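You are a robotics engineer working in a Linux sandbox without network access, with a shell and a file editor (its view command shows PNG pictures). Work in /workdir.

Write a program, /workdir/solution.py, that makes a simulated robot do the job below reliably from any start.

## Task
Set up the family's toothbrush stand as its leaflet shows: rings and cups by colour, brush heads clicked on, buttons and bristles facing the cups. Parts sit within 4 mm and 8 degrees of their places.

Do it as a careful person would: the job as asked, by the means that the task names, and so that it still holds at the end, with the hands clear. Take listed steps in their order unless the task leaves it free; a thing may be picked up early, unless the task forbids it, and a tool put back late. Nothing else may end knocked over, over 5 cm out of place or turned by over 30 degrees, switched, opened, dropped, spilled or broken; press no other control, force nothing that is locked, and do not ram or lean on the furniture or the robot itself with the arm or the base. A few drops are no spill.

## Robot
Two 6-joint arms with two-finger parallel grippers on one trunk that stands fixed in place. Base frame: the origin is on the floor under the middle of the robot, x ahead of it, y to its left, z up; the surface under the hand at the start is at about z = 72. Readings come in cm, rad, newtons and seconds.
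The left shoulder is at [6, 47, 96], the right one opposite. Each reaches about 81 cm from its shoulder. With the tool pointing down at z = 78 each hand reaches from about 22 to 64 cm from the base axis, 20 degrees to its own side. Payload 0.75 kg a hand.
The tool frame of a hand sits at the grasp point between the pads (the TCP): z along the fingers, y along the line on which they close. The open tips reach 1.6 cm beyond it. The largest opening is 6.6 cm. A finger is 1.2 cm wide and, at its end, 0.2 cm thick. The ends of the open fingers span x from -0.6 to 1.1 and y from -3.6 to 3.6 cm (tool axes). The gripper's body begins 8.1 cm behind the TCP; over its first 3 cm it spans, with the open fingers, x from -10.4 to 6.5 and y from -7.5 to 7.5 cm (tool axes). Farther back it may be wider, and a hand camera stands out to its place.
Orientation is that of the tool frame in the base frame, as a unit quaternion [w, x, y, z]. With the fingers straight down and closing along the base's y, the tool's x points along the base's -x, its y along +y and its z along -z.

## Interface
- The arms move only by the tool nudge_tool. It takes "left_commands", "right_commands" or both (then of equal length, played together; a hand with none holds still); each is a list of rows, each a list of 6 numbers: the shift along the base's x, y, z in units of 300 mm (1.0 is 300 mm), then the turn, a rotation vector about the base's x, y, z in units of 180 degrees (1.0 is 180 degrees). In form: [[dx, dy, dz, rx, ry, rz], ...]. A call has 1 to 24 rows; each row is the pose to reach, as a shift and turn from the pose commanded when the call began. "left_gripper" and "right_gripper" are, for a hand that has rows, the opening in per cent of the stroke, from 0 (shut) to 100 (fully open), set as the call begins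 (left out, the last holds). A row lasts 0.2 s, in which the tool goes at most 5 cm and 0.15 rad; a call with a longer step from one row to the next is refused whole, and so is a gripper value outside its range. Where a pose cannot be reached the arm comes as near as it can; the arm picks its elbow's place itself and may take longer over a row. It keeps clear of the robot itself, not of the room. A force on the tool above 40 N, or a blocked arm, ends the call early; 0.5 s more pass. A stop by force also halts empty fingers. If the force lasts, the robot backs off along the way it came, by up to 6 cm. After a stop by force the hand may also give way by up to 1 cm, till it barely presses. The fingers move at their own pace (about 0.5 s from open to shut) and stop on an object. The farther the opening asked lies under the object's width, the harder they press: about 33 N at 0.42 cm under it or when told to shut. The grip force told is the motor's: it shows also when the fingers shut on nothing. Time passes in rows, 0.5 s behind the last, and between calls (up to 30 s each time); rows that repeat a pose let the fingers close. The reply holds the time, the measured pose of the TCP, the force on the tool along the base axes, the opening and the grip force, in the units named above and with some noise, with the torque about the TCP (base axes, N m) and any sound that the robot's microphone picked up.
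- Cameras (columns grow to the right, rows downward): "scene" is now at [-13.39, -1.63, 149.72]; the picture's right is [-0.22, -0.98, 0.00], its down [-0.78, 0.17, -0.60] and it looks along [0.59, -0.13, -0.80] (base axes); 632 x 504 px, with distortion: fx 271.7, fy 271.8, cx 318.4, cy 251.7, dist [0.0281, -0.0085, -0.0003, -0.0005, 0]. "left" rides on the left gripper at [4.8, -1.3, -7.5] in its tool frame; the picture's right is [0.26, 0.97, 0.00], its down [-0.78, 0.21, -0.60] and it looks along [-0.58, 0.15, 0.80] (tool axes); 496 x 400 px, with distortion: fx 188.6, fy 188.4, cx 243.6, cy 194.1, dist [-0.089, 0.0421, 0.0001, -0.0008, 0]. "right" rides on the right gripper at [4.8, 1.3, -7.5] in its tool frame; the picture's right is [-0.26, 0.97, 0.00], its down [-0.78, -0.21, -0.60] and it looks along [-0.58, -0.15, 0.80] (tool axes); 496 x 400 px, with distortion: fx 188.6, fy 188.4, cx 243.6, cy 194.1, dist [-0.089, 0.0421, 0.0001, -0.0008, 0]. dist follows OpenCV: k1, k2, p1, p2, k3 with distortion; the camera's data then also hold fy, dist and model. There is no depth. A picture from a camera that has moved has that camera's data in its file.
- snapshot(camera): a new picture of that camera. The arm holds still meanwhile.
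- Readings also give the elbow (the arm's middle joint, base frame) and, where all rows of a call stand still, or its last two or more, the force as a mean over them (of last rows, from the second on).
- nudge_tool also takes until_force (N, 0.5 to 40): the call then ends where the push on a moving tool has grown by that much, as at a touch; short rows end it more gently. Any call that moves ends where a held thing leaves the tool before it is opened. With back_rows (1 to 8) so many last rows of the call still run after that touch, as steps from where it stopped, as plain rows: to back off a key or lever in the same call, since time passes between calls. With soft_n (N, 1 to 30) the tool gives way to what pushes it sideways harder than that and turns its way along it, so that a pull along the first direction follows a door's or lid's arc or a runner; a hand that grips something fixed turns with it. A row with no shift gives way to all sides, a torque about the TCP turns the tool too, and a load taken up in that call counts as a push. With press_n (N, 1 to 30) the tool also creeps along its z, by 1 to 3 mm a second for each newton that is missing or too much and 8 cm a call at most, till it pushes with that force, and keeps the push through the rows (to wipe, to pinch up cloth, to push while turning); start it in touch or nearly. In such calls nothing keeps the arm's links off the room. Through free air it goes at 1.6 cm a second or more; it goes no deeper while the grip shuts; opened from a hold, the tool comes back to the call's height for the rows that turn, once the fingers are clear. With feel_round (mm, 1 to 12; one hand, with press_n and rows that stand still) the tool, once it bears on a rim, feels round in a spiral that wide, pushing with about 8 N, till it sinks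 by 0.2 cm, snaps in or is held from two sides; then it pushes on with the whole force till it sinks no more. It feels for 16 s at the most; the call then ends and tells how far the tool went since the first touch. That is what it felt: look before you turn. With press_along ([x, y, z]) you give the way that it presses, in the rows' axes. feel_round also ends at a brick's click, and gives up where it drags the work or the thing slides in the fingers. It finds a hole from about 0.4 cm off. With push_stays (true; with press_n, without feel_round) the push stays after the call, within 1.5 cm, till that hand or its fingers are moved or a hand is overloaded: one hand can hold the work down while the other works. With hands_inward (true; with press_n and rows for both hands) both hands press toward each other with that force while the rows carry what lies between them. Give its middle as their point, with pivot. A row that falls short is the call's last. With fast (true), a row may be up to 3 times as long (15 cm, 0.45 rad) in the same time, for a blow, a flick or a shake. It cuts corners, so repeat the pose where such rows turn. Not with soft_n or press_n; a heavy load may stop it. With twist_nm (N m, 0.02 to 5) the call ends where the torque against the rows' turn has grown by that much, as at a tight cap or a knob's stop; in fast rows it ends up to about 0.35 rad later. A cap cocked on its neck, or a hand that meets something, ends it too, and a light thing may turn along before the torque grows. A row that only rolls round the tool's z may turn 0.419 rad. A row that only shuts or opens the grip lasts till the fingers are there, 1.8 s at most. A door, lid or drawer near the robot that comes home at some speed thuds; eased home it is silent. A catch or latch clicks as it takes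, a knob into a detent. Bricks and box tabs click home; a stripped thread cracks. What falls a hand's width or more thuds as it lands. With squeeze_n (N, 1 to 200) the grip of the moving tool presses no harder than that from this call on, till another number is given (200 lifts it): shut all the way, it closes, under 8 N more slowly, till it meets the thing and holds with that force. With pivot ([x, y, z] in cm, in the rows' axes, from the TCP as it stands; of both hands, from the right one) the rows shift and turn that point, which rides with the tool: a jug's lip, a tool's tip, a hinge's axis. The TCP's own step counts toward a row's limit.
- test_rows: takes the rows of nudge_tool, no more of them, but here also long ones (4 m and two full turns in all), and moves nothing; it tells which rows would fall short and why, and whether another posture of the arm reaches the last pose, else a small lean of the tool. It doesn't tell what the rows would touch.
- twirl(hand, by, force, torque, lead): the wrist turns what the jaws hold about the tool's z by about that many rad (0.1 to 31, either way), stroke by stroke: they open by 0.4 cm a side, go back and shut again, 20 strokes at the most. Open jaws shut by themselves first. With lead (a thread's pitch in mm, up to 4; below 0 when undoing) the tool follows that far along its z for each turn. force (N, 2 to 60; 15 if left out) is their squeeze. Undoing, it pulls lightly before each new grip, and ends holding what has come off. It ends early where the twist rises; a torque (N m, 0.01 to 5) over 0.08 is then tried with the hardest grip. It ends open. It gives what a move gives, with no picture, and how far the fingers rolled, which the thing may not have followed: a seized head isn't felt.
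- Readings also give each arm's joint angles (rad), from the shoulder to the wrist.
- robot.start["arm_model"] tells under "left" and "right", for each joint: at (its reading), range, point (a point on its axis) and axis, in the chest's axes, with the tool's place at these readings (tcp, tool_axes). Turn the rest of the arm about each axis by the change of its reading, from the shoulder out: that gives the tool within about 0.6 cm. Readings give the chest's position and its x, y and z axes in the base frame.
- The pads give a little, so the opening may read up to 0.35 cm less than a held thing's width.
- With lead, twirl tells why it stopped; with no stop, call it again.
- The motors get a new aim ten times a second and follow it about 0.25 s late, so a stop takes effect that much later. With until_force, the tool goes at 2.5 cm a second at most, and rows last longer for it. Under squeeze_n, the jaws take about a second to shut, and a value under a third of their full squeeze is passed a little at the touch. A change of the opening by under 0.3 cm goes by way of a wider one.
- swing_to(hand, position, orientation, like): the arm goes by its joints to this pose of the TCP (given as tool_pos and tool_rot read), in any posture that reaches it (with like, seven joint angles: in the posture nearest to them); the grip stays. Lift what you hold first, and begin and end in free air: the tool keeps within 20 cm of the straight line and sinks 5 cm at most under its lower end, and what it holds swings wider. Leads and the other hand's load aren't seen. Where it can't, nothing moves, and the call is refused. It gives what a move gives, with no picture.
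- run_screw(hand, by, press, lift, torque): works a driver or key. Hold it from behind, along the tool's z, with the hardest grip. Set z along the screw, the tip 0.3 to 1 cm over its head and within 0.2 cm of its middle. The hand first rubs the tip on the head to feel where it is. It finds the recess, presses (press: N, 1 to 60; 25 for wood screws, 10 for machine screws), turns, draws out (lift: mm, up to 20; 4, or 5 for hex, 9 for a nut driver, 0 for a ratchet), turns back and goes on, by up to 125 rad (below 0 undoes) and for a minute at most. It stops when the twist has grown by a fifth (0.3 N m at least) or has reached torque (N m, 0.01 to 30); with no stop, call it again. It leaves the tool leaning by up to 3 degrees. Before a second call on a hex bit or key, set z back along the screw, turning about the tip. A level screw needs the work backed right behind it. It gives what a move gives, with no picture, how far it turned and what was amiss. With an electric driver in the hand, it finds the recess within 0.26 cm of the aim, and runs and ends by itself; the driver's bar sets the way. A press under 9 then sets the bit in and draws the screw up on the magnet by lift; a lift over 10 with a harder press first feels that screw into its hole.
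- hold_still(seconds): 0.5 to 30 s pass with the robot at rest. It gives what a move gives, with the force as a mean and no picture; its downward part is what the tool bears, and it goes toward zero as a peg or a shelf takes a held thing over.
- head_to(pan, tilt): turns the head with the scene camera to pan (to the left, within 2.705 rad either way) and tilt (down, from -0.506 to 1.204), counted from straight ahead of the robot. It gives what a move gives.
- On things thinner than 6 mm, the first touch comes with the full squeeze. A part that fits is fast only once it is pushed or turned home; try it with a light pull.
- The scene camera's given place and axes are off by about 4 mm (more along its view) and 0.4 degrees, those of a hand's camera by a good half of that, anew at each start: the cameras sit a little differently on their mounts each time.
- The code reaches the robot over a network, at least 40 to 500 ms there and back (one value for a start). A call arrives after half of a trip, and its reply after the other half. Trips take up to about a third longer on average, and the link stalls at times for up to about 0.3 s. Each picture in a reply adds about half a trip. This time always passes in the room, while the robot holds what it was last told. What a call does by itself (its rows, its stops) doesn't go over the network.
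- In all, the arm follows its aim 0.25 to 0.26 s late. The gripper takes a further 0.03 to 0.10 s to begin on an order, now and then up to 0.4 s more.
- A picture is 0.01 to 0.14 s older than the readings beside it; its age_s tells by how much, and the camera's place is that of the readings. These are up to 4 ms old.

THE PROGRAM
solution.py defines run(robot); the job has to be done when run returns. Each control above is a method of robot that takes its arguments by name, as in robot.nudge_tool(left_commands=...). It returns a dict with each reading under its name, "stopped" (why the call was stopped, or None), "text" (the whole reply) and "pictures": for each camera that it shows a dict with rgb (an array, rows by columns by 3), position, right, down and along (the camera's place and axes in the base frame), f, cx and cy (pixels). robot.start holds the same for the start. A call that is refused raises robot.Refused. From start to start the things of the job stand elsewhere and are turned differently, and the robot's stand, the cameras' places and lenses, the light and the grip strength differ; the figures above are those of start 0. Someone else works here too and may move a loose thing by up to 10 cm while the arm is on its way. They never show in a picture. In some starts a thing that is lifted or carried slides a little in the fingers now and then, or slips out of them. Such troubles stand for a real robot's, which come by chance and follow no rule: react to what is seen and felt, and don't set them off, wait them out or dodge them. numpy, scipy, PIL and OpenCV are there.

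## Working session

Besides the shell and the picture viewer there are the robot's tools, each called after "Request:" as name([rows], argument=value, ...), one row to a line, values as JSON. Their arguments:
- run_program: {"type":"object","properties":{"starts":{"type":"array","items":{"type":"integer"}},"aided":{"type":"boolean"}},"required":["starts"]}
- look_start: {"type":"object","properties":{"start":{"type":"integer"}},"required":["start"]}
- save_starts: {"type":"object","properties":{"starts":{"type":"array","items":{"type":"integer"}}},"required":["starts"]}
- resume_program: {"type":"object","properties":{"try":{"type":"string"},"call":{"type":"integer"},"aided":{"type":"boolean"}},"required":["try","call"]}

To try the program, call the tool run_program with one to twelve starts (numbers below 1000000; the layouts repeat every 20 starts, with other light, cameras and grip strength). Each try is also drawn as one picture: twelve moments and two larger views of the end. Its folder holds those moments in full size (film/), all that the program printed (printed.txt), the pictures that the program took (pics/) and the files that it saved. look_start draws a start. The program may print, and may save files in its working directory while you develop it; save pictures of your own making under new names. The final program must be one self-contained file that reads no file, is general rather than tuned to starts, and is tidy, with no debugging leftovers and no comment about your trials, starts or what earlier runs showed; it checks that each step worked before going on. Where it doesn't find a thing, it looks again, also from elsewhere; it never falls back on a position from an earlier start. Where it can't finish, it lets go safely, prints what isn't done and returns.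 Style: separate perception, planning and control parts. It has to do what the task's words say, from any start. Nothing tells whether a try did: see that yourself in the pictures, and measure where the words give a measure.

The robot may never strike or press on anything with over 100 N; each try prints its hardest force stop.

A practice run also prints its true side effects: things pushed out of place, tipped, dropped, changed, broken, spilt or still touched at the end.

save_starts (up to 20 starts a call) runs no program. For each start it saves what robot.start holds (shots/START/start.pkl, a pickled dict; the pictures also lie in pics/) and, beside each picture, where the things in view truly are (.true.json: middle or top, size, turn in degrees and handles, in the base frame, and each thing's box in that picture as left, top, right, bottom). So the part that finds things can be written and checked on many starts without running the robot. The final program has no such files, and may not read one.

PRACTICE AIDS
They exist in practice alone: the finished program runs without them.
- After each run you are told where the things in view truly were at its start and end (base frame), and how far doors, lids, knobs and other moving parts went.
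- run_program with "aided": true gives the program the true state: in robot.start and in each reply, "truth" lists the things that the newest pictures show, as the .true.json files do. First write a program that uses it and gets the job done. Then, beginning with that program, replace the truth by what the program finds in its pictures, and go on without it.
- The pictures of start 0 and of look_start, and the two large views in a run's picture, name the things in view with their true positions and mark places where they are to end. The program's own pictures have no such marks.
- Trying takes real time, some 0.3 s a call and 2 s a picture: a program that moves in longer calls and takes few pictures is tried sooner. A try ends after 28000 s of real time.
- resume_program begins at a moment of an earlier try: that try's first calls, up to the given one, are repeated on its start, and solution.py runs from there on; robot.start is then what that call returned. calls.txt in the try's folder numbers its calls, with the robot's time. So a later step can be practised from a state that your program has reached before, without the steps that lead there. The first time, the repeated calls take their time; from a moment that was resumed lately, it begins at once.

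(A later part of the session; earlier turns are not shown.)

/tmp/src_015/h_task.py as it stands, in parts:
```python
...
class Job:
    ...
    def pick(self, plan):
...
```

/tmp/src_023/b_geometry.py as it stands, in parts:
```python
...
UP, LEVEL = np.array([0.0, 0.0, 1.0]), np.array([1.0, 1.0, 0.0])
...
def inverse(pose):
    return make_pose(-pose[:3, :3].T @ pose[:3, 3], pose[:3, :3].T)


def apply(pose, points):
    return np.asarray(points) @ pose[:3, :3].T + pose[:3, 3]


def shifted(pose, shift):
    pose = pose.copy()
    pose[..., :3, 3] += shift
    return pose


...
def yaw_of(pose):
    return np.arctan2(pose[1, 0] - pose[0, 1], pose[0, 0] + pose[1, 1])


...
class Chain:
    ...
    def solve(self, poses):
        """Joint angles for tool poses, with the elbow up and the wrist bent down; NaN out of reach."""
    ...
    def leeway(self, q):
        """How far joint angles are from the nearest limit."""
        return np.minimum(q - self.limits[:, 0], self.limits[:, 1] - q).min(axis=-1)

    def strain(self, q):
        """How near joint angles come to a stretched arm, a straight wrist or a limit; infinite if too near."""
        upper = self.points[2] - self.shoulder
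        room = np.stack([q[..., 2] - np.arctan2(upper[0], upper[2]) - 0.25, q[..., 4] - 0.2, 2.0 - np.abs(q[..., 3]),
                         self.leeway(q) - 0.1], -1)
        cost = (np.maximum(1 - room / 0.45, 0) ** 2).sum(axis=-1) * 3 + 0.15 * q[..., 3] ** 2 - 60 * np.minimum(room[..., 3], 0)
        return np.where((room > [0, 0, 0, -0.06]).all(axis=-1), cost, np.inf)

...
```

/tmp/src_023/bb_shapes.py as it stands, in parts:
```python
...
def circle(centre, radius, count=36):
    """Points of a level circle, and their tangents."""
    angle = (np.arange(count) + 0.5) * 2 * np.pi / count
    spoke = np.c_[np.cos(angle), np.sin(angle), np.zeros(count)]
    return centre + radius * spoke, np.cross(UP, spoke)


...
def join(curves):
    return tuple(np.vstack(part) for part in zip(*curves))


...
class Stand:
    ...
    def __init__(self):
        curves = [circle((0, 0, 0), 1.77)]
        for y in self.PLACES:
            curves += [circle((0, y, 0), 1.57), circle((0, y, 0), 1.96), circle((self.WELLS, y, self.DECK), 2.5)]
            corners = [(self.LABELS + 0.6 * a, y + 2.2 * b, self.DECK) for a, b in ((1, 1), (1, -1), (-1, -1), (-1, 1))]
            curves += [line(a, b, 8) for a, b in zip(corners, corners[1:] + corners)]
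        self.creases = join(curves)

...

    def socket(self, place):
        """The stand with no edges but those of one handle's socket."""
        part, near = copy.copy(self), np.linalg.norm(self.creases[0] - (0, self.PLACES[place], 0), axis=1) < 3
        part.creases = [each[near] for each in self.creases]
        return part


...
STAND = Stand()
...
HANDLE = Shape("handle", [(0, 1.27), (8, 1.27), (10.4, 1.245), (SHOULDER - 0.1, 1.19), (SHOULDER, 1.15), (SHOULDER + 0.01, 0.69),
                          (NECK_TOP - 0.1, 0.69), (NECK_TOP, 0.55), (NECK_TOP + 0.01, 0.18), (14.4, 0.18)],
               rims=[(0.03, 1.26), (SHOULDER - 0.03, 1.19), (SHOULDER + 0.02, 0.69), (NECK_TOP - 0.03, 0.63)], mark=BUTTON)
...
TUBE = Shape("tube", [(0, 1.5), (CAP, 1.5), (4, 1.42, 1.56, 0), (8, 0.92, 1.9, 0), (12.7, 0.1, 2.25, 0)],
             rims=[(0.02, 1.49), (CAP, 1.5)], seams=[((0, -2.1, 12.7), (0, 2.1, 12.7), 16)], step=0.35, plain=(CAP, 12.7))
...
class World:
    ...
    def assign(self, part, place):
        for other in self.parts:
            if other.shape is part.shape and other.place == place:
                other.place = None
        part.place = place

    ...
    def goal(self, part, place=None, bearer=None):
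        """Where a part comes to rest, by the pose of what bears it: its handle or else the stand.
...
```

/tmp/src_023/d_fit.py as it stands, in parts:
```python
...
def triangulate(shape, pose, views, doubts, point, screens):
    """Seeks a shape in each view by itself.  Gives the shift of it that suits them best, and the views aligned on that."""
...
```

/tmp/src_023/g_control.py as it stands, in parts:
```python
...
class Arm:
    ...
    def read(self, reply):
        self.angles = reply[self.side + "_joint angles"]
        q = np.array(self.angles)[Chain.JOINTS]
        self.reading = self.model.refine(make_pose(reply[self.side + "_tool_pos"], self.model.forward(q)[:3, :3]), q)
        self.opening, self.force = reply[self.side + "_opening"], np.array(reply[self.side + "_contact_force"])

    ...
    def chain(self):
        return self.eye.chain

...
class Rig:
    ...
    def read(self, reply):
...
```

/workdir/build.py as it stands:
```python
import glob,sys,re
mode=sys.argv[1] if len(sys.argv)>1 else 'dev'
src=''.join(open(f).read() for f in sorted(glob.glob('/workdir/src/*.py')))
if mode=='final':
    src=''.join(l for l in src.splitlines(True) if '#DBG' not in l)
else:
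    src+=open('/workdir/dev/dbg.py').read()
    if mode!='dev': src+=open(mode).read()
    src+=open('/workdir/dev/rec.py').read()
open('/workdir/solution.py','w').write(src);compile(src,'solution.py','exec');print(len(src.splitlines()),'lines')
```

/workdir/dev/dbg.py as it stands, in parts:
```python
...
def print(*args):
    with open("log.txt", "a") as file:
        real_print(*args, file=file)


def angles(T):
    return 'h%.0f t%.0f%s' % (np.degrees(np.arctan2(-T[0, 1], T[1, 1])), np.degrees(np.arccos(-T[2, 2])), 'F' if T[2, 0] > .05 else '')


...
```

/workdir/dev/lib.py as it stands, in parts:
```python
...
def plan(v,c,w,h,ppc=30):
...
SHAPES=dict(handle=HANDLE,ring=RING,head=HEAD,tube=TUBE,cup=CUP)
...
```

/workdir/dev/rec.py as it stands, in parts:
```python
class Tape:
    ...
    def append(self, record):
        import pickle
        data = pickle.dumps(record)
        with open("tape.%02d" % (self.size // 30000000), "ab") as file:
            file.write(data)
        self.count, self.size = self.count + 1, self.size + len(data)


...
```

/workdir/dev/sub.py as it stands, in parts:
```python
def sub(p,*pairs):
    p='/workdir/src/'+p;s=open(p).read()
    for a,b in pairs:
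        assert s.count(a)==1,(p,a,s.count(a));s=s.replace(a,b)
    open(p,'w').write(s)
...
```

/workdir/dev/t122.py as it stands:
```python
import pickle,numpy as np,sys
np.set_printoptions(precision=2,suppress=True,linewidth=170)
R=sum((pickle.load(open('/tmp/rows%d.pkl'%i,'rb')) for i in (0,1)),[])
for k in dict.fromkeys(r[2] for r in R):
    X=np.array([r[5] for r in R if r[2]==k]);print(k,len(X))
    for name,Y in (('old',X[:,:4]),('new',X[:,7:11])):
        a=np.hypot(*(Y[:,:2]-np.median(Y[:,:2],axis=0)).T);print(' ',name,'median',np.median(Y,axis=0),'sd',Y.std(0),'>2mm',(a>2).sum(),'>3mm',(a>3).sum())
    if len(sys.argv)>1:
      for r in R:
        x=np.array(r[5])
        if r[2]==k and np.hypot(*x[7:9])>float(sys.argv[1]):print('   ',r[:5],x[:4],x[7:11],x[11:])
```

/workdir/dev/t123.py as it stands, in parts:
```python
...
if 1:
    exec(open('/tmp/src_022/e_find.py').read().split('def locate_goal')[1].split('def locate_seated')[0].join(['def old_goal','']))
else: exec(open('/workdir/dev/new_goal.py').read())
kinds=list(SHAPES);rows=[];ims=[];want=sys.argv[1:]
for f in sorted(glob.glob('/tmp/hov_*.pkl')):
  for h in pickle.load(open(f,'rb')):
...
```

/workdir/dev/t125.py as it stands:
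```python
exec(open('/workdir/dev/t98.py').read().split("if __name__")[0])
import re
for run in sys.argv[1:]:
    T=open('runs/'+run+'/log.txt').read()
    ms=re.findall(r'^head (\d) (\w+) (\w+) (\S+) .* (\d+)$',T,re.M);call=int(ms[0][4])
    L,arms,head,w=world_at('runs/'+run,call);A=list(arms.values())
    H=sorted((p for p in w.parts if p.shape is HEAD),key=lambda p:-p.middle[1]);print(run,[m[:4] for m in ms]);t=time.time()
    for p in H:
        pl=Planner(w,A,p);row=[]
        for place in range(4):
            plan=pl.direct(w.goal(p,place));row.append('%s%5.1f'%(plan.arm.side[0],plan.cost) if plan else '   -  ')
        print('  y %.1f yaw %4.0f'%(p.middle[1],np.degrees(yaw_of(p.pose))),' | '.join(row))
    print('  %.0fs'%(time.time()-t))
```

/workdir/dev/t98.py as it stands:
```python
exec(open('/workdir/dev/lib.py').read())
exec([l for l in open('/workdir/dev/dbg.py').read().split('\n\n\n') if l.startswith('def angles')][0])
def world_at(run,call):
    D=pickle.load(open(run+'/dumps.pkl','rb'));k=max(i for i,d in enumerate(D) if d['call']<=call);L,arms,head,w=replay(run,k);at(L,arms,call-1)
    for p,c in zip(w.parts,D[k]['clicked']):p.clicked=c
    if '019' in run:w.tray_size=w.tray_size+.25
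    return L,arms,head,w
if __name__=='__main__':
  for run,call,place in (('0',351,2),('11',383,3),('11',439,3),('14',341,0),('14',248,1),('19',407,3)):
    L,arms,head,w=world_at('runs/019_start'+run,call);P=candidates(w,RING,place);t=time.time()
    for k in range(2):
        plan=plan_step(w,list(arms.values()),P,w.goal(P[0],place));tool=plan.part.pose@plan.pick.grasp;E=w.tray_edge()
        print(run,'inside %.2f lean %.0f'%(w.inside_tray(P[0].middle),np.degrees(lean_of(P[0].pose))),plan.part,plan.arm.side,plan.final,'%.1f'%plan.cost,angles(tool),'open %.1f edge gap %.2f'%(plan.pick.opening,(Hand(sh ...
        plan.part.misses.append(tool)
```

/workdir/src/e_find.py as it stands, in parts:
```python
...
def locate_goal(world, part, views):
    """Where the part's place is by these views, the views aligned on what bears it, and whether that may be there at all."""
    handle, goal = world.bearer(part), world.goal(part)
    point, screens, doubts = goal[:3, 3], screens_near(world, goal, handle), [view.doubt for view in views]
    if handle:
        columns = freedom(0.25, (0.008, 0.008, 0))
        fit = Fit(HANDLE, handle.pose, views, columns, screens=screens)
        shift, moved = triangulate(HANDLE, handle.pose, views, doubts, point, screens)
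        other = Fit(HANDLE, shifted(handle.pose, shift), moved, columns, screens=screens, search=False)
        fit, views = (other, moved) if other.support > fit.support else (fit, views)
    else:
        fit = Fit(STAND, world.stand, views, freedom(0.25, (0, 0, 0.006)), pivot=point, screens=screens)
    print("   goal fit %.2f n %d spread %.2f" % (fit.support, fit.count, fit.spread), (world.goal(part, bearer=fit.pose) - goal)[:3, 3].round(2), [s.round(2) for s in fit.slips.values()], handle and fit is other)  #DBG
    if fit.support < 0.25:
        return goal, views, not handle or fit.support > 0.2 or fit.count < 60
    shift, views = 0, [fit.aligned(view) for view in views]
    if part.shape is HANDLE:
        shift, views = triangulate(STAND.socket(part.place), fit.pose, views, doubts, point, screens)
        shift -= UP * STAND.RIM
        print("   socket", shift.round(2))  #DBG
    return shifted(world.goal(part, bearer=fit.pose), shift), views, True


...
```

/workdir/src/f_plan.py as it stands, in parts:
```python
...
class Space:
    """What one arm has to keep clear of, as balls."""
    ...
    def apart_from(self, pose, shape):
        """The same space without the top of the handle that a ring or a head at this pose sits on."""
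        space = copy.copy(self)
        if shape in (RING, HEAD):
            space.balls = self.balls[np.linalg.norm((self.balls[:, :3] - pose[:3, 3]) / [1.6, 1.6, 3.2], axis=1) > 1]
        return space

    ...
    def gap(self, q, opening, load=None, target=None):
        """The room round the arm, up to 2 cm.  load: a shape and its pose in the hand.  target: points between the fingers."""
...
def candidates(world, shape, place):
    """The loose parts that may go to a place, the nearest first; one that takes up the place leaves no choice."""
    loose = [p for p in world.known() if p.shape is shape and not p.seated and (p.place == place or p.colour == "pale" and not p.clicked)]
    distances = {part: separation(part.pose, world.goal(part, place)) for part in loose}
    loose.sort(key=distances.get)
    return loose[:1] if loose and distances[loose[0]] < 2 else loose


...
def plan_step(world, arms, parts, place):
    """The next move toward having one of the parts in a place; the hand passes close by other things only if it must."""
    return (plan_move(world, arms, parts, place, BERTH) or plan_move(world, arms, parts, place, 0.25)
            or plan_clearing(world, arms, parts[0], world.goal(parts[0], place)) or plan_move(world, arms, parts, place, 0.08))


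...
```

```bash
cd /workdir; export OMP_NUM_THREADS=1 OPENBLAS_NUM_THREADS=1
cat > dev/t129.py <<'E'
exec(open('/workdir/dev/t98.py').read().split("if __name__")[0])
import re
for run in sys.argv[2:]:
    sh=SHAPES[sys.argv[1]]
    T=open('runs/'+run+'/log.txt').read()
    ms=re.findall(r'^%s (\d) (\w+) (\w+) (\S+) .* (\d+)$'%sh.kind,T,re.M);call=int(ms[0][4])
    L,arms,head,w=world_at('runs/'+run,call);A=list(arms.values());t=time.time();out=[];print(run)
    for place in (1,2,0,3):
        P=candidates(w,sh,place);plan=plan_step(w,A,P,place);a=plan.arm
        row=[]
        for pose,acc in ((plan.part.pose,plan.pick),(plan.goal,plan.place)):
            tool=pose@acc.grasp;q=a.chain.solve(tool);sp=Space(w,a,without=[plan.part]).apart_from(pose,sh)
            row.append('%s cost %.1f strain %.1f leeway %.2f gap %.2f'%(angles(tool),acc.cost,max(a.chain.strain(a.chain.solve(shifted(tool,UP*z))) for z in (0,4.9)),a.chain.leeway(q),sp.gap(q,acc.opening)))
        g=plan.pick.grasp;print(' ',place,a.side,'yaw %.0f'%np.degrees(yaw_of(plan.part.pose)),'grasp',angles(g),'h %.1f'%apply(g,(0.3,0,0.6))[2],' | '.join(row))
        w.assign(plan.part,place);plan.part.pose=w.goal(plan.part,place);plan.part.seated=True
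E
python3 dev/t129.py head 023_start127 022_start108 022_start115 023_start130; python3 dev/t129.py handle 023_start127 023_start126; python3 dev/t125.py 023_start127 022_start108
```

```text
023_start127
  1 left yaw -167 grasp h170 t42 h 1.8 h3 t42 cost 0.6 strain 0.4 leeway 0.44 gap 1.74 | h-10 t42 cost 0.5 strain 0.3 leeway 0.42 gap 2.00
  2 left yaw -139 grasp h160 t50 h 1.8 h21 t50 cost 3.7 strain 2.9 leeway 0.12 gap 1.24 | h-20 t50 cost 3.9 strain 3.1 leeway 0.20 gap 1.23
  0 left yaw 143 grasp h10 t25F h 3.1 h153 t25F cost 8.0 strain 2.1 leeway 0.57 gap 0.30 | h-170 t25F cost 5.6 strain 1.2 leeway 0.39 gap 1.77
  3 right yaw 162 grasp h-170 t50 h 1.8 h-8 t50 cost 1.8 strain 1.5 leeway 0.26 gap 1.82 | h7 t50 cost 1.6 strain 1.3 leeway 0.27 gap 2.00
022_start108
  1 left yaw -167 grasp h170 t42 h 1.8 h3 t42 cost 0.6 strain 0.4 leeway 0.43 gap 1.71 | h-10 t42 cost 0.6 strain 0.4 leeway 0.38 gap 2.00
  2 left yaw -140 grasp h150 t50 h 2.3 h10 t50 cost 4.3 strain 1.9 leeway 0.21 gap 1.55 | h-29 t50 cost 4.8 strain 2.3 leeway 0.23 gap 0.79
  0 left yaw 136 grasp h-20 t25F h 3.1 h116 t25F cost 7.2 strain 1.2 leeway 0.64 gap 0.26 | h160 t25F cost 11.2 strain 6.8 leeway 0.06 gap 1.98
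  3 right yaw 160 grasp h180 t50 h 2.3 h-20 t50 cost 3.4 strain 2.0 leeway 0.20 gap 0.58 | h-1 t50 cost 2.2 strain 1.3 leeway 0.28 gap 2.00
022_start115
  1 left yaw 163 grasp h170 t35 h 3.1 h-27 t34 cost 3.9 strain 1.3 leeway 0.27 gap 0.36 | h-9 t35 cost 2.2 strain 0.7 leeway 0.37 gap 2.00
  2 left yaw -158 grasp h160 t58 h 1.8 h2 t57 cost 2.4 strain 0.9 leeway 0.36 gap 0.64 | h-19 t58 cost 2.8 strain 1.8 leeway 0.25 gap 1.55
  0 left yaw 161 grasp h-170 t25 h 1.8 h-9 t24 cost 1.8 strain 0.9 leeway 0.59 gap 0.55 | h8 t25 cost 1.6 strain 1.2 leeway 0.36 gap 1.48
  3 right yaw -140 grasp h-130 t42 h 2.5 h90 t42 cost 6.2 strain 1.3 leeway 0.27 gap 0.12 | h51 t42 cost 3.4 strain 0.9 leeway 0.33 gap 2.00
023_start130
  1 left yaw 171 grasp h170 t50 h 1.8 h-19 t50 cost 3.5 strain 2.6 leeway 0.15 gap 0.65 | h-10 t50 cost 0.5 strain 0.2 leeway 0.49 gap 2.00
  2 right yaw 153 grasp h-120 t42 h 2.5 h33 t42 cost 5.2 strain 2.3 leeway 0.17 gap 0.65 | h60 t42 cost 2.7 strain 0.2 leeway 0.45 gap 2.00
  0 left yaw -162 grasp h180 t35 h 1.8 h18 t35 cost 0.7 strain 0.7 leeway 0.34 gap 1.15 | h-2 t35 cost 0.1 strain 0.0 leeway 0.57 gap 1.65
  3 right yaw -153 grasp h170 t35 h 1.8 h17 t34 cost 0.7 strain 0.5 leeway 0.45 gap 1.04 | h-10 t35 cost 0.4 strain 0.3 leeway 0.43 gap 1.38
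023_start127
  1 left yaw 163 grasp h140 t35 h 5.8 h-57 t35 cost 0.2 strain 0.2 leeway 0.56 gap 2.00 | h-40 t35 cost 1.3 strain 1.3 leeway 0.26 gap 2.00
  2 right yaw 139 grasp h-160 t58 h 10.4 h-21 t59 cost 4.3 strain 1.9 leeway 0.21 gap 0.73 | h20 t58 cost 6.8 strain 4.6 leeway 0.09 gap 2.00
  0 left yaw -155 grasp h170 t35 h 5.8 h15 t35 cost 0.4 strain 0.4 leeway 0.42 gap 2.00 | h-10 t35 cost 0.8 strain 0.8 leeway 0.38 gap 1.40
  3 right yaw -124 grasp h-150 t42 h 10.0 h86 t42 cost 1.4 strain 0.4 leeway 0.40 gap 0.98 | h30 t42 cost 2.6 strain 1.6 leeway 0.23 gap 1.81
023_start126
  1 left yaw 167 grasp h120 t35 h 5.8 h-73 t35 cost 0.1 strain 0.1 leeway 0.58 gap 1.48 | h-60 t35 cost 0.4 strain 0.4 leeway 0.40 gap 2.00
  2 right yaw -124 grasp h-150 t58 h 10.0 h86 t58 cost 1.8 strain 0.4 leeway 0.45 gap 1.11 | h30 t58 cost 5.9 strain 4.3 leeway 0.10 gap 2.00
  0 left yaw -157 grasp h170 t25 h 5.7 h13 t25 cost 0.2 strain 0.1 leeway 0.53 gap 1.58 | h-10 t25 cost 0.4 strain 0.1 leeway 0.49 gap 0.80
  3 right yaw 142 grasp h-130 t42 h 5.8 h12 t42 cost 1.3 strain 1.3 leeway 0.34 gap 1.58 | h50 t42 cost 2.4 strain 2.4 leeway 0.19 gap 1.25
023_start127 [('1', 'left', 'final', '1.1'), ('2', 'left', 'final', '8.1'), ('0', 'left', 'final', '2.1'), ('3', 'left', 'staged', '8.6'), ('3', 'right', 'final', '3.1')]
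  y 16.6 yaw  143 l 13.6 |    -   |    -   |    -  
  y 9.6 yaw -167 l  0.5 | l  1.0 | l  5.4 | r  5.9
  y 2.6 yaw -139 l  3.4 | l  3.8 | l  6.8 | r 13.6
  y -4.3 yaw  162 l  1.8 | l  2.3 | r  7.7 | r  3.3
  3s
022_start108 [('1', 'left', 'final', '1.4'), ('2', 'left', 'final', '10.1'), ('0', 'left', 'final', '3.2'), ('3', 'left', 'staged', '7.8'), ('3', 'right', 'final', '3.0')]
  y 16.2 yaw  136 l 18.4 |    -   |    -   |    -  
  y 9.2 yaw -167 l  0.6 | l  1.2 | l  7.1 | r  5.0
  y 2.2 yaw -140 l  3.9 | l  4.8 | l  8.3 | l 19.0
  y -4.8 yaw  160 l  3.0 | l  3.7 | l 11.1 | r  5.6
  3s
```

```bash
cd /workdir; export OMP_NUM_THREADS=1 OPENBLAS_NUM_THREADS=1
sed -i 's#/tmp/src_022#/tmp/src_023#' dev/t121.py dev/t123.py
sed -i "s#sorted(glob.glob('/tmp/hov_\*.pkl'))#sorted(glob.glob('/tmp/hov_*.pkl')+glob.glob('/tmp/h22/hov_*.pkl'))#" dev/t121.py dev/t123.py
python3 - <<'E'
exec(open('/workdir/dev/sub.py').read())
sub('bb_shapes.py',('''    def socket(self, place):
        """The stand with no edges but those of one handle's socket."""
        part, near = copy.copy(self), np.linalg.norm(self.creases[0] - (0, self.PLACES[place], 0), axis=1) < 3
''','''    def socket(self, point):
        """The stand with no edges but those of the socket at a point."""
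        part, near = copy.copy(self), np.linalg.norm((self.creases[0] - point) * LEVEL, axis=1) < 3
'''))
sub('e_find.py',('''    if part.shape is HANDLE:
        shift, views = triangulate(STAND.socket(part.place), fit.pose, views, doubts, point, screens)
        shift -= UP * STAND.RIM
''','''    if part.shape in (HANDLE, TUBE):
        shift, views = triangulate(STAND.socket(apply(inverse(world.stand), point)), fit.pose, views, doubts, point, screens)
        shift -= UP * STAND.RIM * (part.shape is HANDLE)
'''))
E
ls /tmp/h22 /tmp/hov_*; time (python3 dev/t121.py tube 0 & python3 dev/t121.py tube 1; wait); python3 dev/t122.py 1.8
```

```text
/tmp/hov_121.pkl
/tmp/hov_122.pkl
/tmp/hov_125.pkl
/tmp/hov_126.pkl
/tmp/hov_127.pkl
/tmp/hov_129.pkl
/tmp/hov_130.pkl
/tmp/hov_132.pkl
/tmp/hov_133.pkl
/tmp/hov_136.pkl

/tmp/h22:
hov_100.pkl
hov_103.pkl
hov_104.pkl
hov_105.pkl
hov_108.pkl
hov_109.pkl
hov_111.pkl
hov_114.pkl
hov_115.pkl
hov_119.pkl
tube 53
  old median [-1.34  0.18 -0.58  0.59] sd [0.88 1.43 0.95 0.04] >2mm 14 >3mm 1
  new median [-1.34  0.18 -0.58  0.59] sd [0.88 1.43 0.95 0.04] >2mm 14 >3mm 1
    ('104', 812, 'tube', 0, 0) [-2.22 -1.49 -1.78  0.54] [-2.22 -1.49 -1.78  0.54] [0.23 2.64 1.67]
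    ('104', 815, 'tube', 0, 1) [-1.69  2.46 -1.23  0.57] [-1.69  2.46 -1.23  0.57] [ 0.38 -1.27  1.72]
    ('115', 900, 'tube', 0, 0) [-1.25 -1.44 -0.62  0.62] [-1.25 -1.44 -0.62  0.62] [0.63 2.32 0.8 ]
    ('115', 909, 'tube', 0, 3) [-1.34 -1.22 -0.08  0.61] [-1.34 -1.22 -0.08  0.61] [0.53 2.35 0.7 ]
    ('115', 918, 'tube', 0, 4) [-1.53 -1.12 -0.51  0.62] [-1.53 -1.12 -0.51  0.62] [0.7  2.14 0.71]
    ('121', 702, 'tube', 0, 0) [-1.5   1.13 -0.83  0.64] [-1.5   1.13 -0.83  0.64] [-0.41 -0.66  1.24]
    ('125', 831, 'tube', 0, 0) [-1.34 -2.48  0.3   0.62] [-1.34 -2.48  0.3   0.62] [-0.63  2.58 -0.47]
    ('127', 849, 'tube', 0, 0) [-1.27  1.9  -0.53  0.57] [-1.27  1.9  -0.53  0.57] [-0.61 -0.48  0.67]
    ('130', 866, 'tube', 0, 0) [-1.95  2.54 -0.25  0.58] [-1.95  2.54 -0.25  0.58] [-0.75 -2.22  1.66]
    ('130', 869, 'tube', 0, 1) [-1.86  2.29 -0.29  0.59] [-1.86  2.29 -0.29  0.59] [-0.88 -2.12  1.33]
    ('130', 872, 'tube', 0, 2) [-2.    2.63  0.19  0.54] [-2.    2.63  0.19  0.54] [-0.29 -2.    0.96]
    ('130', 880, 'tube', 0, 3) [-2.1   2.28  0.01  0.52] [-2.1   2.28  0.01  0.52] [-0.85 -2.25  2.08]
    ('130', 888, 'tube', 0, 4) [-1.47  1.99 -0.34  0.55] [-1.47  1.99 -0.34  0.55] [-0.74 -2.28  2.13]
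    ('130', 891, 'tube', 0, 5) [-1.93  2.08 -1.1   0.58] [-1.93  2.08 -1.1   0.58] [-0.7  -2.09  2.07]
    ('130', 900, 'tube', 0, 6) [-1.66  2.23 -0.48  0.58] [-1.66  2.23 -0.48  0.58] [-0.72 -2.26  2.13]
    ('130', 908, 'tube', 0, 7) [-1.83  1.79 -0.58  0.59] [-1.83  1.79 -0.58  0.59] [-0.76 -1.82  2.11]
    ('130', 916, 'tube', 0, 8) [-1.88 -0.25 -1.94  0.57] [-1.88 -0.25 -1.94  0.57] [0.75 0.96 2.16]
    ('130', 919, 'tube', 0, 9) [-2.28  2.09 -0.85  0.58] [-2.28  2.09 -0.85  0.58] [-0.5  -1.99  1.85]
    ('130', 937, 'tube', 0, 10) [-2.38  2.16 -0.5   0.57] [-2.38  2.16 -0.5   0.57] [-0.66 -1.92  1.12]
    ('130', 940, 'tube', 0, 11) [-2.04  1.95 -0.65  0.6 ] [-2.04  1.95 -0.65  0.6 ] [-0.64 -2.07  1.54]
    ('130', 948, 'tube', 0, 12) [-2.72  2.   -0.1   0.59] [-2.72  2.   -0.1   0.59] [ 0.35 -1.26  0.78]
    ('130', 957, 'tube', 0, 13) [-2.04  2.55 -0.    0.6 ] [-2.04  2.55 -0.    0.6 ] [-0.78 -2.24  1.33]
    ('130', 965, 'tube', 0, 14) [-1.7   1.91 -0.37  0.57] [-1.7   1.91 -0.37  0.57] [-0.44 -1.83  1.64]
    ('130', 973, 'tube', 0, 15) [-1.46  1.81  0.04  0.59] [-1.46  1.81  0.04  0.59] [-0.75 -2.07  1.35]
    ('130', 981, 'tube', 0, 16) [-1.38  2.09 -0.99  0.56] [-1.38  2.09 -0.99  0.56] [-0.77 -1.57  1.48]
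    ('122', 726, 'tube', 0, 0) [ 1.9  -1.44 -1.69  0.61] [ 1.9  -1.44 -1.69  0.61] [-2.65  0.88  2.62]
    ('132', 760, 'tube', 0, 0) [-1.59  1.85 -0.58  0.62] [-1.59  1.85 -0.58  0.62] [-0.22 -1.4   1.49]
    ('132', 763, 'tube', 0, 1) [-1.65  1.14 -0.52  0.64] [-1.65  1.14 -0.52  0.64] [-0.45 -0.93  2.22]
    ('132', 769, 'tube', 0, 3) [-1.82 -0.52 -1.21  0.59] [-1.82 -0.52 -1.21  0.59] [-1.04  0.43  3.14]
real	0m27.398s
user	0m37.926s
sys	0m0.600s
```

```bash
cd /workdir; grep -n "^def circle" -A 8 src/b*.py; sed -n 1,146p src/d_fit.py
```

```text
src/bb_shapes.py:7:def circle(centre, radius, count=36):
src/bb_shapes.py-8-    """Points of a level circle, and their tangents."""
src/bb_shapes.py-9-    angle = (np.arange(count) + 0.5) * 2 * np.pi / count
src/bb_shapes.py-10-    spoke = np.c_[np.cos(angle), np.sin(angle), np.zeros(count)]
src/bb_shapes.py-11-    return centre + radius * spoke, np.cross(UP, spoke)
src/bb_shapes.py-12-
src/bb_shapes.py-13-
src/bb_shapes.py-14-def line(a, b, count):
src/bb_shapes.py-15-    a, b = np.array(a, float), np.array(b, float)


# ======================================================================================
# Perception: fitting a shape's edges to pictures
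# ======================================================================================

def freedom(shift, turn, axes=np.eye(3)):
    """The expected shifts and turns along and about three axes, as columns of six numbers."""
    columns = np.kron(np.eye(2), axes) * np.r_[np.broadcast_to(shift, 3), np.broadcast_to(turn, 3)]
    return columns[:, np.abs(columns).sum(axis=0) > 0]


class Traces:
    """The picture edges found across each edge point of a shape, in one view."""

    STEP = 0.5

    def __init__(self, view, shape, pose, pivot, columns, reach, screens):
        points, tangents = shape.edges(apply(inverse(pose), view.position))
        points, tangents = apply(pose, points), tangents @ pose[:3, :3].T
        seen = view.sees(points, screens)
        points, tangents = points[seen], tangents[seen]
        self.view, self.count, self.pixels = view, len(points), view.project(points)
        if self.count < 6:
            return
        along = unit(view.project(points + 0.01 * tangents) - self.pixels)
        self.normals = along[:, ::-1] * [1, -1]
        slope = np.stack([((view.project(points + 0.01 * axis) - self.pixels) * self.normals).sum(axis=1) / 0.01
                          for axis in np.eye(3)], -1)
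        spoke = points - pose[:3, 3]
        spoke -= 0.9 * np.outer(spoke @ pose[:3, 2] - getattr(shape, "height", 0) / 2, pose[:3, 2])
        outward = np.sign((slope * spoke).sum(axis=1))
        self.rows = np.c_[slope, np.cross(points - pivot, slope)] @ columns
        self.nuisance = np.c_[slope * view.doubt, outward * 0.2]
        reach = np.clip(reach * np.median(np.linalg.norm(self.rows, axis=1)), 2, 40)
        self.offsets = np.arange(-int(reach / self.STEP) - 1, int(reach / self.STEP) + 2) * self.STEP
        spots = self.pixels[:, None] + self.normals[:, None] * self.offsets[:, None]
        gx, gy = view.gradients_at(spots)
        across = np.linalg.norm(gx * self.normals[:, :1, None] + gy * self.normals[:, 1:, None], axis=2)
        slant = np.linalg.norm(gx * along[:, :1, None] + gy * along[:, 1:, None], axis=2)
        left, mid, right = across[:, :-2], across[:, 1:-1], across[:, 2:]
        peak = (mid >= left) & (mid > right) & view.shows(spots[:, 1:-1])
        clean = np.maximum(mid - 1.2 * slant[:, 1:-1] - 1.5, 0) * peak
        self.strength = clean / (clean + 5)
        self.places = self.offsets[1:-1] + self.STEP * (right - left) / np.maximum(2 * (2 * mid - left - right), 1e-6) * peak

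    def table(self, width):
        """For each point and each offset, how well a picture edge lies there."""
        table = self.strength.copy()
        for k in range(1, min(int(2.5 * width / self.STEP) + 1, table.shape[1])):
            fall = np.exp(-0.5 * (k * self.STEP / width) ** 2)
            table[:, k:] = np.maximum(table[:, k:], self.strength[:, :-k] * fall)
            table[:, :-k] = np.maximum(table[:, :-k], self.strength[:, k:] * fall)
        return np.pad(table, ((0, 0), (1, 1)))

    def score(self, table, trials):
        index = np.clip(np.rint((trials @ self.rows.T - self.offsets[0]) / self.STEP), 0, table.shape[1] - 1)
        return table[np.arange(self.count), index.astype(int)].sum(axis=1)

    def nearest(self, expected, width):
        """The edge that best answers each point: its offset and its weight."""
        merit = self.strength * np.exp(-0.5 * ((self.places - expected[:, None]) / width) ** 2)
        best = (np.arange(self.count), merit.argmax(axis=1))
        return self.places[best], merit[best]


class Fit:
    """Moves a shape, within its freedom, till its edges lie on those in the views.

    support tells how well they then do, and mark how well the shape's front was seen.
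    """

    def __init__(self, shape, pose, views, columns, pivot=None, screens=(), search=True):
        self.pose, self.support, self.count, self.slips, self.mark = pose, 0.0, 0, {}, 0.0
        self.covariance = columns @ columns.T
        pivot = apply(pose, shape.middle) if pivot is None else np.asarray(pivot)
        value = np.zeros(columns.shape[1])
        for reach in ((2.5, 0.6) if search else ()) + (0, 0, 0):
            traces = [Traces(v, shape, self.pose, pivot + columns[:3] @ value, columns, reach, screens) for v in views]
            self.traces = [t for t in traces if t.count >= 6]
            if not self.traces:
                self.pose, self.support, self.count, self.slips = pose, 0.0, 0, {}
                return
            value = value + (self.search(value, reach / 2.5) if reach else self.settle(value))
            move = columns @ value
            self.pose = make_pose(pivot + move[:3], rotation(move[3:])) @ make_pose(-pivot) @ pose
        self.covariance = columns @ np.linalg.inv(self.hessian) @ columns.T

    @property
    def spread(self):
        return np.sqrt(np.linalg.eigvalsh(self.covariance[:3, :3])[-1])

    @property
    def merit(self):
        return self.support + 0.2 * self.mark

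    def aligned(self, view):
        """The view, shifted so that the shape lies just where the view shows it."""
        return view.moved(-self.slips[view], 0.02) if view in self.slips else view

    def search(self, value, size):
        """Random trials round the best few so far, in ever closer rounds."""
        chance = np.random.default_rng(0)
        best = np.zeros((1, len(value)))
        scale = np.median(np.concatenate([np.linalg.norm(t.rows, axis=1) for t in self.traces]))
        sway = np.sqrt(np.mean(np.vstack([t.rows for t in self.traces]) ** 2, axis=0))
        for share in (1.2, 0.4, 0.2, 0.1, 0.05):
            width = float(np.clip(0.2 * share * size * scale, 0.6, 2.0))
            steps = np.minimum(size, share * size * scale / np.maximum(sway, 1e-6)) if share < 1 else share * size
            trials = np.repeat(best, 500 // len(best) * (3 if share > 1 else 1), axis=0)
            trials = np.vstack([best, trials + chance.normal(size=trials.shape) * steps])
            merit = sum(t.score(t.table(width), trials) for t in self.traces) / sum(t.count for t in self.traces)
            merit -= 0.008 * ((trials + value) ** 2).sum(axis=1)
            best = trials[np.argsort(-merit)[:12]]
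        return best[0]

    def settle(self, value):
        """Weighted least squares; each view may be off as a whole by its doubt."""
        step, slips = np.zeros(len(value)), [np.zeros(4) for _ in self.traces]
        for width in (1.3, 0.9, 0.7):
            hessian, gradient, parts, self.merits = np.eye(len(value)), -value.copy(), [], []
            for trace, slip in zip(self.traces, slips):
                place, weight = trace.nearest(trace.rows @ step + trace.nuisance @ slip, width)
                self.merits.append(weight)
                weight = weight / 0.6 ** 2
                own = np.linalg.inv(np.eye(4) + trace.nuisance.T @ (trace.nuisance * weight[:, None]))
                shared = trace.rows.T @ (trace.nuisance * weight[:, None])
                pull = trace.nuisance.T @ (place * weight)
                hessian += trace.rows.T @ (trace.rows * weight[:, None]) - shared @ own @ shared.T
                gradient += trace.rows.T @ (place * weight) - shared @ own @ pull
                parts.append((own, shared, pull))
            step = np.linalg.solve(hessian, gradient)
            slips = [own @ (pull - shared.T @ step) for own, shared, pull in parts]
        self.hessian, self.count = hessian, sum(t.count for t in self.traces)
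        self.support = float(np.concatenate(self.merits).mean())
        self.slips = {t.view: slip[:3] * t.view.doubt for t, slip in zip(self.traces, slips)}
        return step


def patient_fit(shape, pose, views, columns, **options):
    """A fit within the expected freedom or, where that does poorly, within a much wider one."""
    fit = Fit(shape, pose, views, columns, **options)
    wide = Fit(shape, pose, views, 3 * columns, **options) if fit.support < 0.45 else fit
    return wide if wide.support > fit.support + 0.05 else fit
```

```bash
cd /workdir; export OMP_NUM_THREADS=1 OPENBLAS_NUM_THREADS=1
cp src/bb_shapes.py /tmp/bb.py
for v in "circle((0, 0, 0), 1.77, 72)" "circle((0, 0, 0), 1.68, 72)" "circle((0, 0, -0.1), 1.62), circle((0, 0, 0), 1.77)"; do
cp /tmp/bb.py src/bb_shapes.py; sed -i "s/curves = \[circle((0, 0, 0), 1.77)\]/curves = [$v]/" src/bb_shapes.py; echo "$v"
(python3 dev/t121.py tube 0 & python3 dev/t121.py tube 1; wait); python3 dev/t122.py; done; cp /tmp/bb.py src/bb_shapes.py
```

```text
circle((0, 0, 0), 1.77, 72)
tube 53
  old median [-1.08  0.07 -0.89  0.59] sd [0.99 1.44 1.01 0.04] >2mm 18 >3mm 2
  new median [-0.39 -0.07 -1.78  0.59] sd [0.86 0.53 0.67 0.03] >2mm 3 >3mm 0
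circle((0, 0, 0), 1.68, 72)
tube 53
  old median [-1.06  0.37 -0.85  0.59] sd [0.9  1.32 0.84 0.03] >2mm 14 >3mm 1
  new median [-0.28  0.06 -1.4   0.6 ] sd [0.89 0.42 0.68 0.03] >2mm 3 >3mm 0
circle((0, 0, -0.1), 1.62), circle((0, 0, 0), 1.77)
tube 53
  old median [-1.13  0.18 -0.81  0.59] sd [0.85 1.33 1.   0.04] >2mm 10 >3mm 1
  new median [-0.4   0.03 -1.78  0.6 ] sd [0.81 0.56 0.78 0.03] >2mm 2 >3mm 1
```

```bash
cd /workdir; export OMP_NUM_THREADS=1 OPENBLAS_NUM_THREADS=1
python3 - <<'E'
exec(open('/workdir/dev/sub.py').read())
sub('bb_shapes.py',("curves = [circle((0, 0, 0), 1.77)]","curves = [circle((0, 0, 0), 1.68, 72)]"))
sub('e_find.py',("shift -= UP * STAND.RIM * (part.shape is HANDLE)","shift -= UP * STAND.RIM"))
E
sed -i "s/STAND.socket(part.place)/STAND.socket(apply(inverse(world.stand), point))/" /tmp/src_023/e_find.py
(python3 dev/t121.py tube 0 & python3 dev/t121.py tube 1; wait); python3 dev/t122.py 1.5; (timeout 500 python3 dev/t103.py 5 2>&1 | grep -v "^   " | tail -30)
```

```text
tube 53
  old median [-1.06  0.37 -0.85  0.59] sd [0.9  1.32 0.84 0.03] >2mm 14 >3mm 1
  new median [-0.28  0.06  0.1   0.6 ] sd [0.89 0.42 0.68 0.03] >2mm 3 >3mm 0
    ('104', 812, 'tube', 0, 0) [-2.71 -0.78 -0.44  0.56] [-2.63 -0.91  2.04  0.57] [ 0.72  1.74 -1.41]
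    ('121', 702, 'tube', 0, 0) [-1.35  1.12 -0.91  0.65] [-1.53 -0.15  0.63  0.64] [-0.46  0.65 -0.24]
    ('133', 837, 'tube', 0, 0) [-0.38 -1.64  1.25  0.55] [-1.54 -0.52  0.73  0.58] [ 0.24  1.39 -0.13]
    ('122', 726, 'tube', 0, 0) [ 1.85 -1.05 -1.6   0.61] [ 2.55 -0.49 -0.47  0.62] [-3.08  0.14  1.26]
    ('129', 725, 'tube', 0, 1) [ 0.25 -0.81 -2.63  0.64] [ 1.61 -0.89 -0.82  0.64] [-2.14  0.95 -1.73]
    ('132', 769, 'tube', 0, 3) [-1.18 -0.25 -1.65  0.62] [-1.78 -0.05  0.37  0.6 ] [-1.16 -0.1   1.33]
handle 1 right final 4.9 h-30 t50 h10 t50 0 0
handle 2 right final 1.2 h65 t35 h10 t35 79.19999999999999 0
handle 0 left final 5.1 h-65 t42 h-50 t42 147.9 0
handle 3 left staged 5.2 h-35 t35 h-80 t35 229.6 0
handle 3 right final 2.4 h40 t35 h60 t35 277.1 0
pink ring 1 right final 3.2 h111 t42 h40 t42 364.5999999999999 0
green ring 2 right final 0.8 h-24 t35 h30 t35 444.4 0
blue ring 0 right staged 4.5 h-169 t15 h60 t15 501.90000000000003 0
blue ring 0 left final 2.6 h-10 t42 h-40 t42 544.4999999999999 0
yellow ring 3 right final 1.4 h137 t25 h20 t25 611.6999999999998 0
head 1 right final 6.7 h0 t50 h29 t50 699.1999999999999 0
head 2 right final 5.0 h-20 t35 h-8 t35 803.7999999999997 0
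head 0 left final 7.3 h-10 t50 h-30 t50 867.5999999999996 0
head 3 right final 2.2 h60 t25 h8 t25 950.6999999999995 0
orange tube 0 right staged 4.8 h-53 t35 h90 t35 1013.2999999999996 0
orange tube 0 right final 4.6 h-20 t50 h-0 t50 1060.8999999999996 0
adjust head 1 right 3.8 by 4.6 h17 t50 1186.2999999999997 0
adjust head 2 right 0.4 by -6.3 h6 t42 1217.7999999999997 0
adjust head 2 right 0.5 by -5.0 h4 t42 1247.8999999999996 0
adjust head 2 right 0.7 by -5.0 h-0 t42 1274.1999999999996 0
adjust head 2 right 0.7 by -1.8 h6 t42 1300.4999999999995 0
pink cup 1 right final 2.9 h64 t35 h50 t35 1326.5999999999992 0
green cup 2 left staged 2.0 h20 t35 h-40 t35 1365.8999999999994 0
green cup 2 right final 0.5 h90 t35 h-0 t35 1408.2999999999995 0
blue cup 0 right staged 2.9 h-74 t35 h10 t35 1458.6 0
blue cup 0 left final 2.5 h-20 t42 h-70 t42 1501.7999999999997 0
yellow cup 3 right final 0.4 h150 t35 h70 t35 1553.2 0
[] 1616.6000000000001
```

```bash
cd /workdir; python3 build.py dev; rm -rf /tmp/src_024; cp -r src /tmp/src_024
```

```text
2712 lines
```

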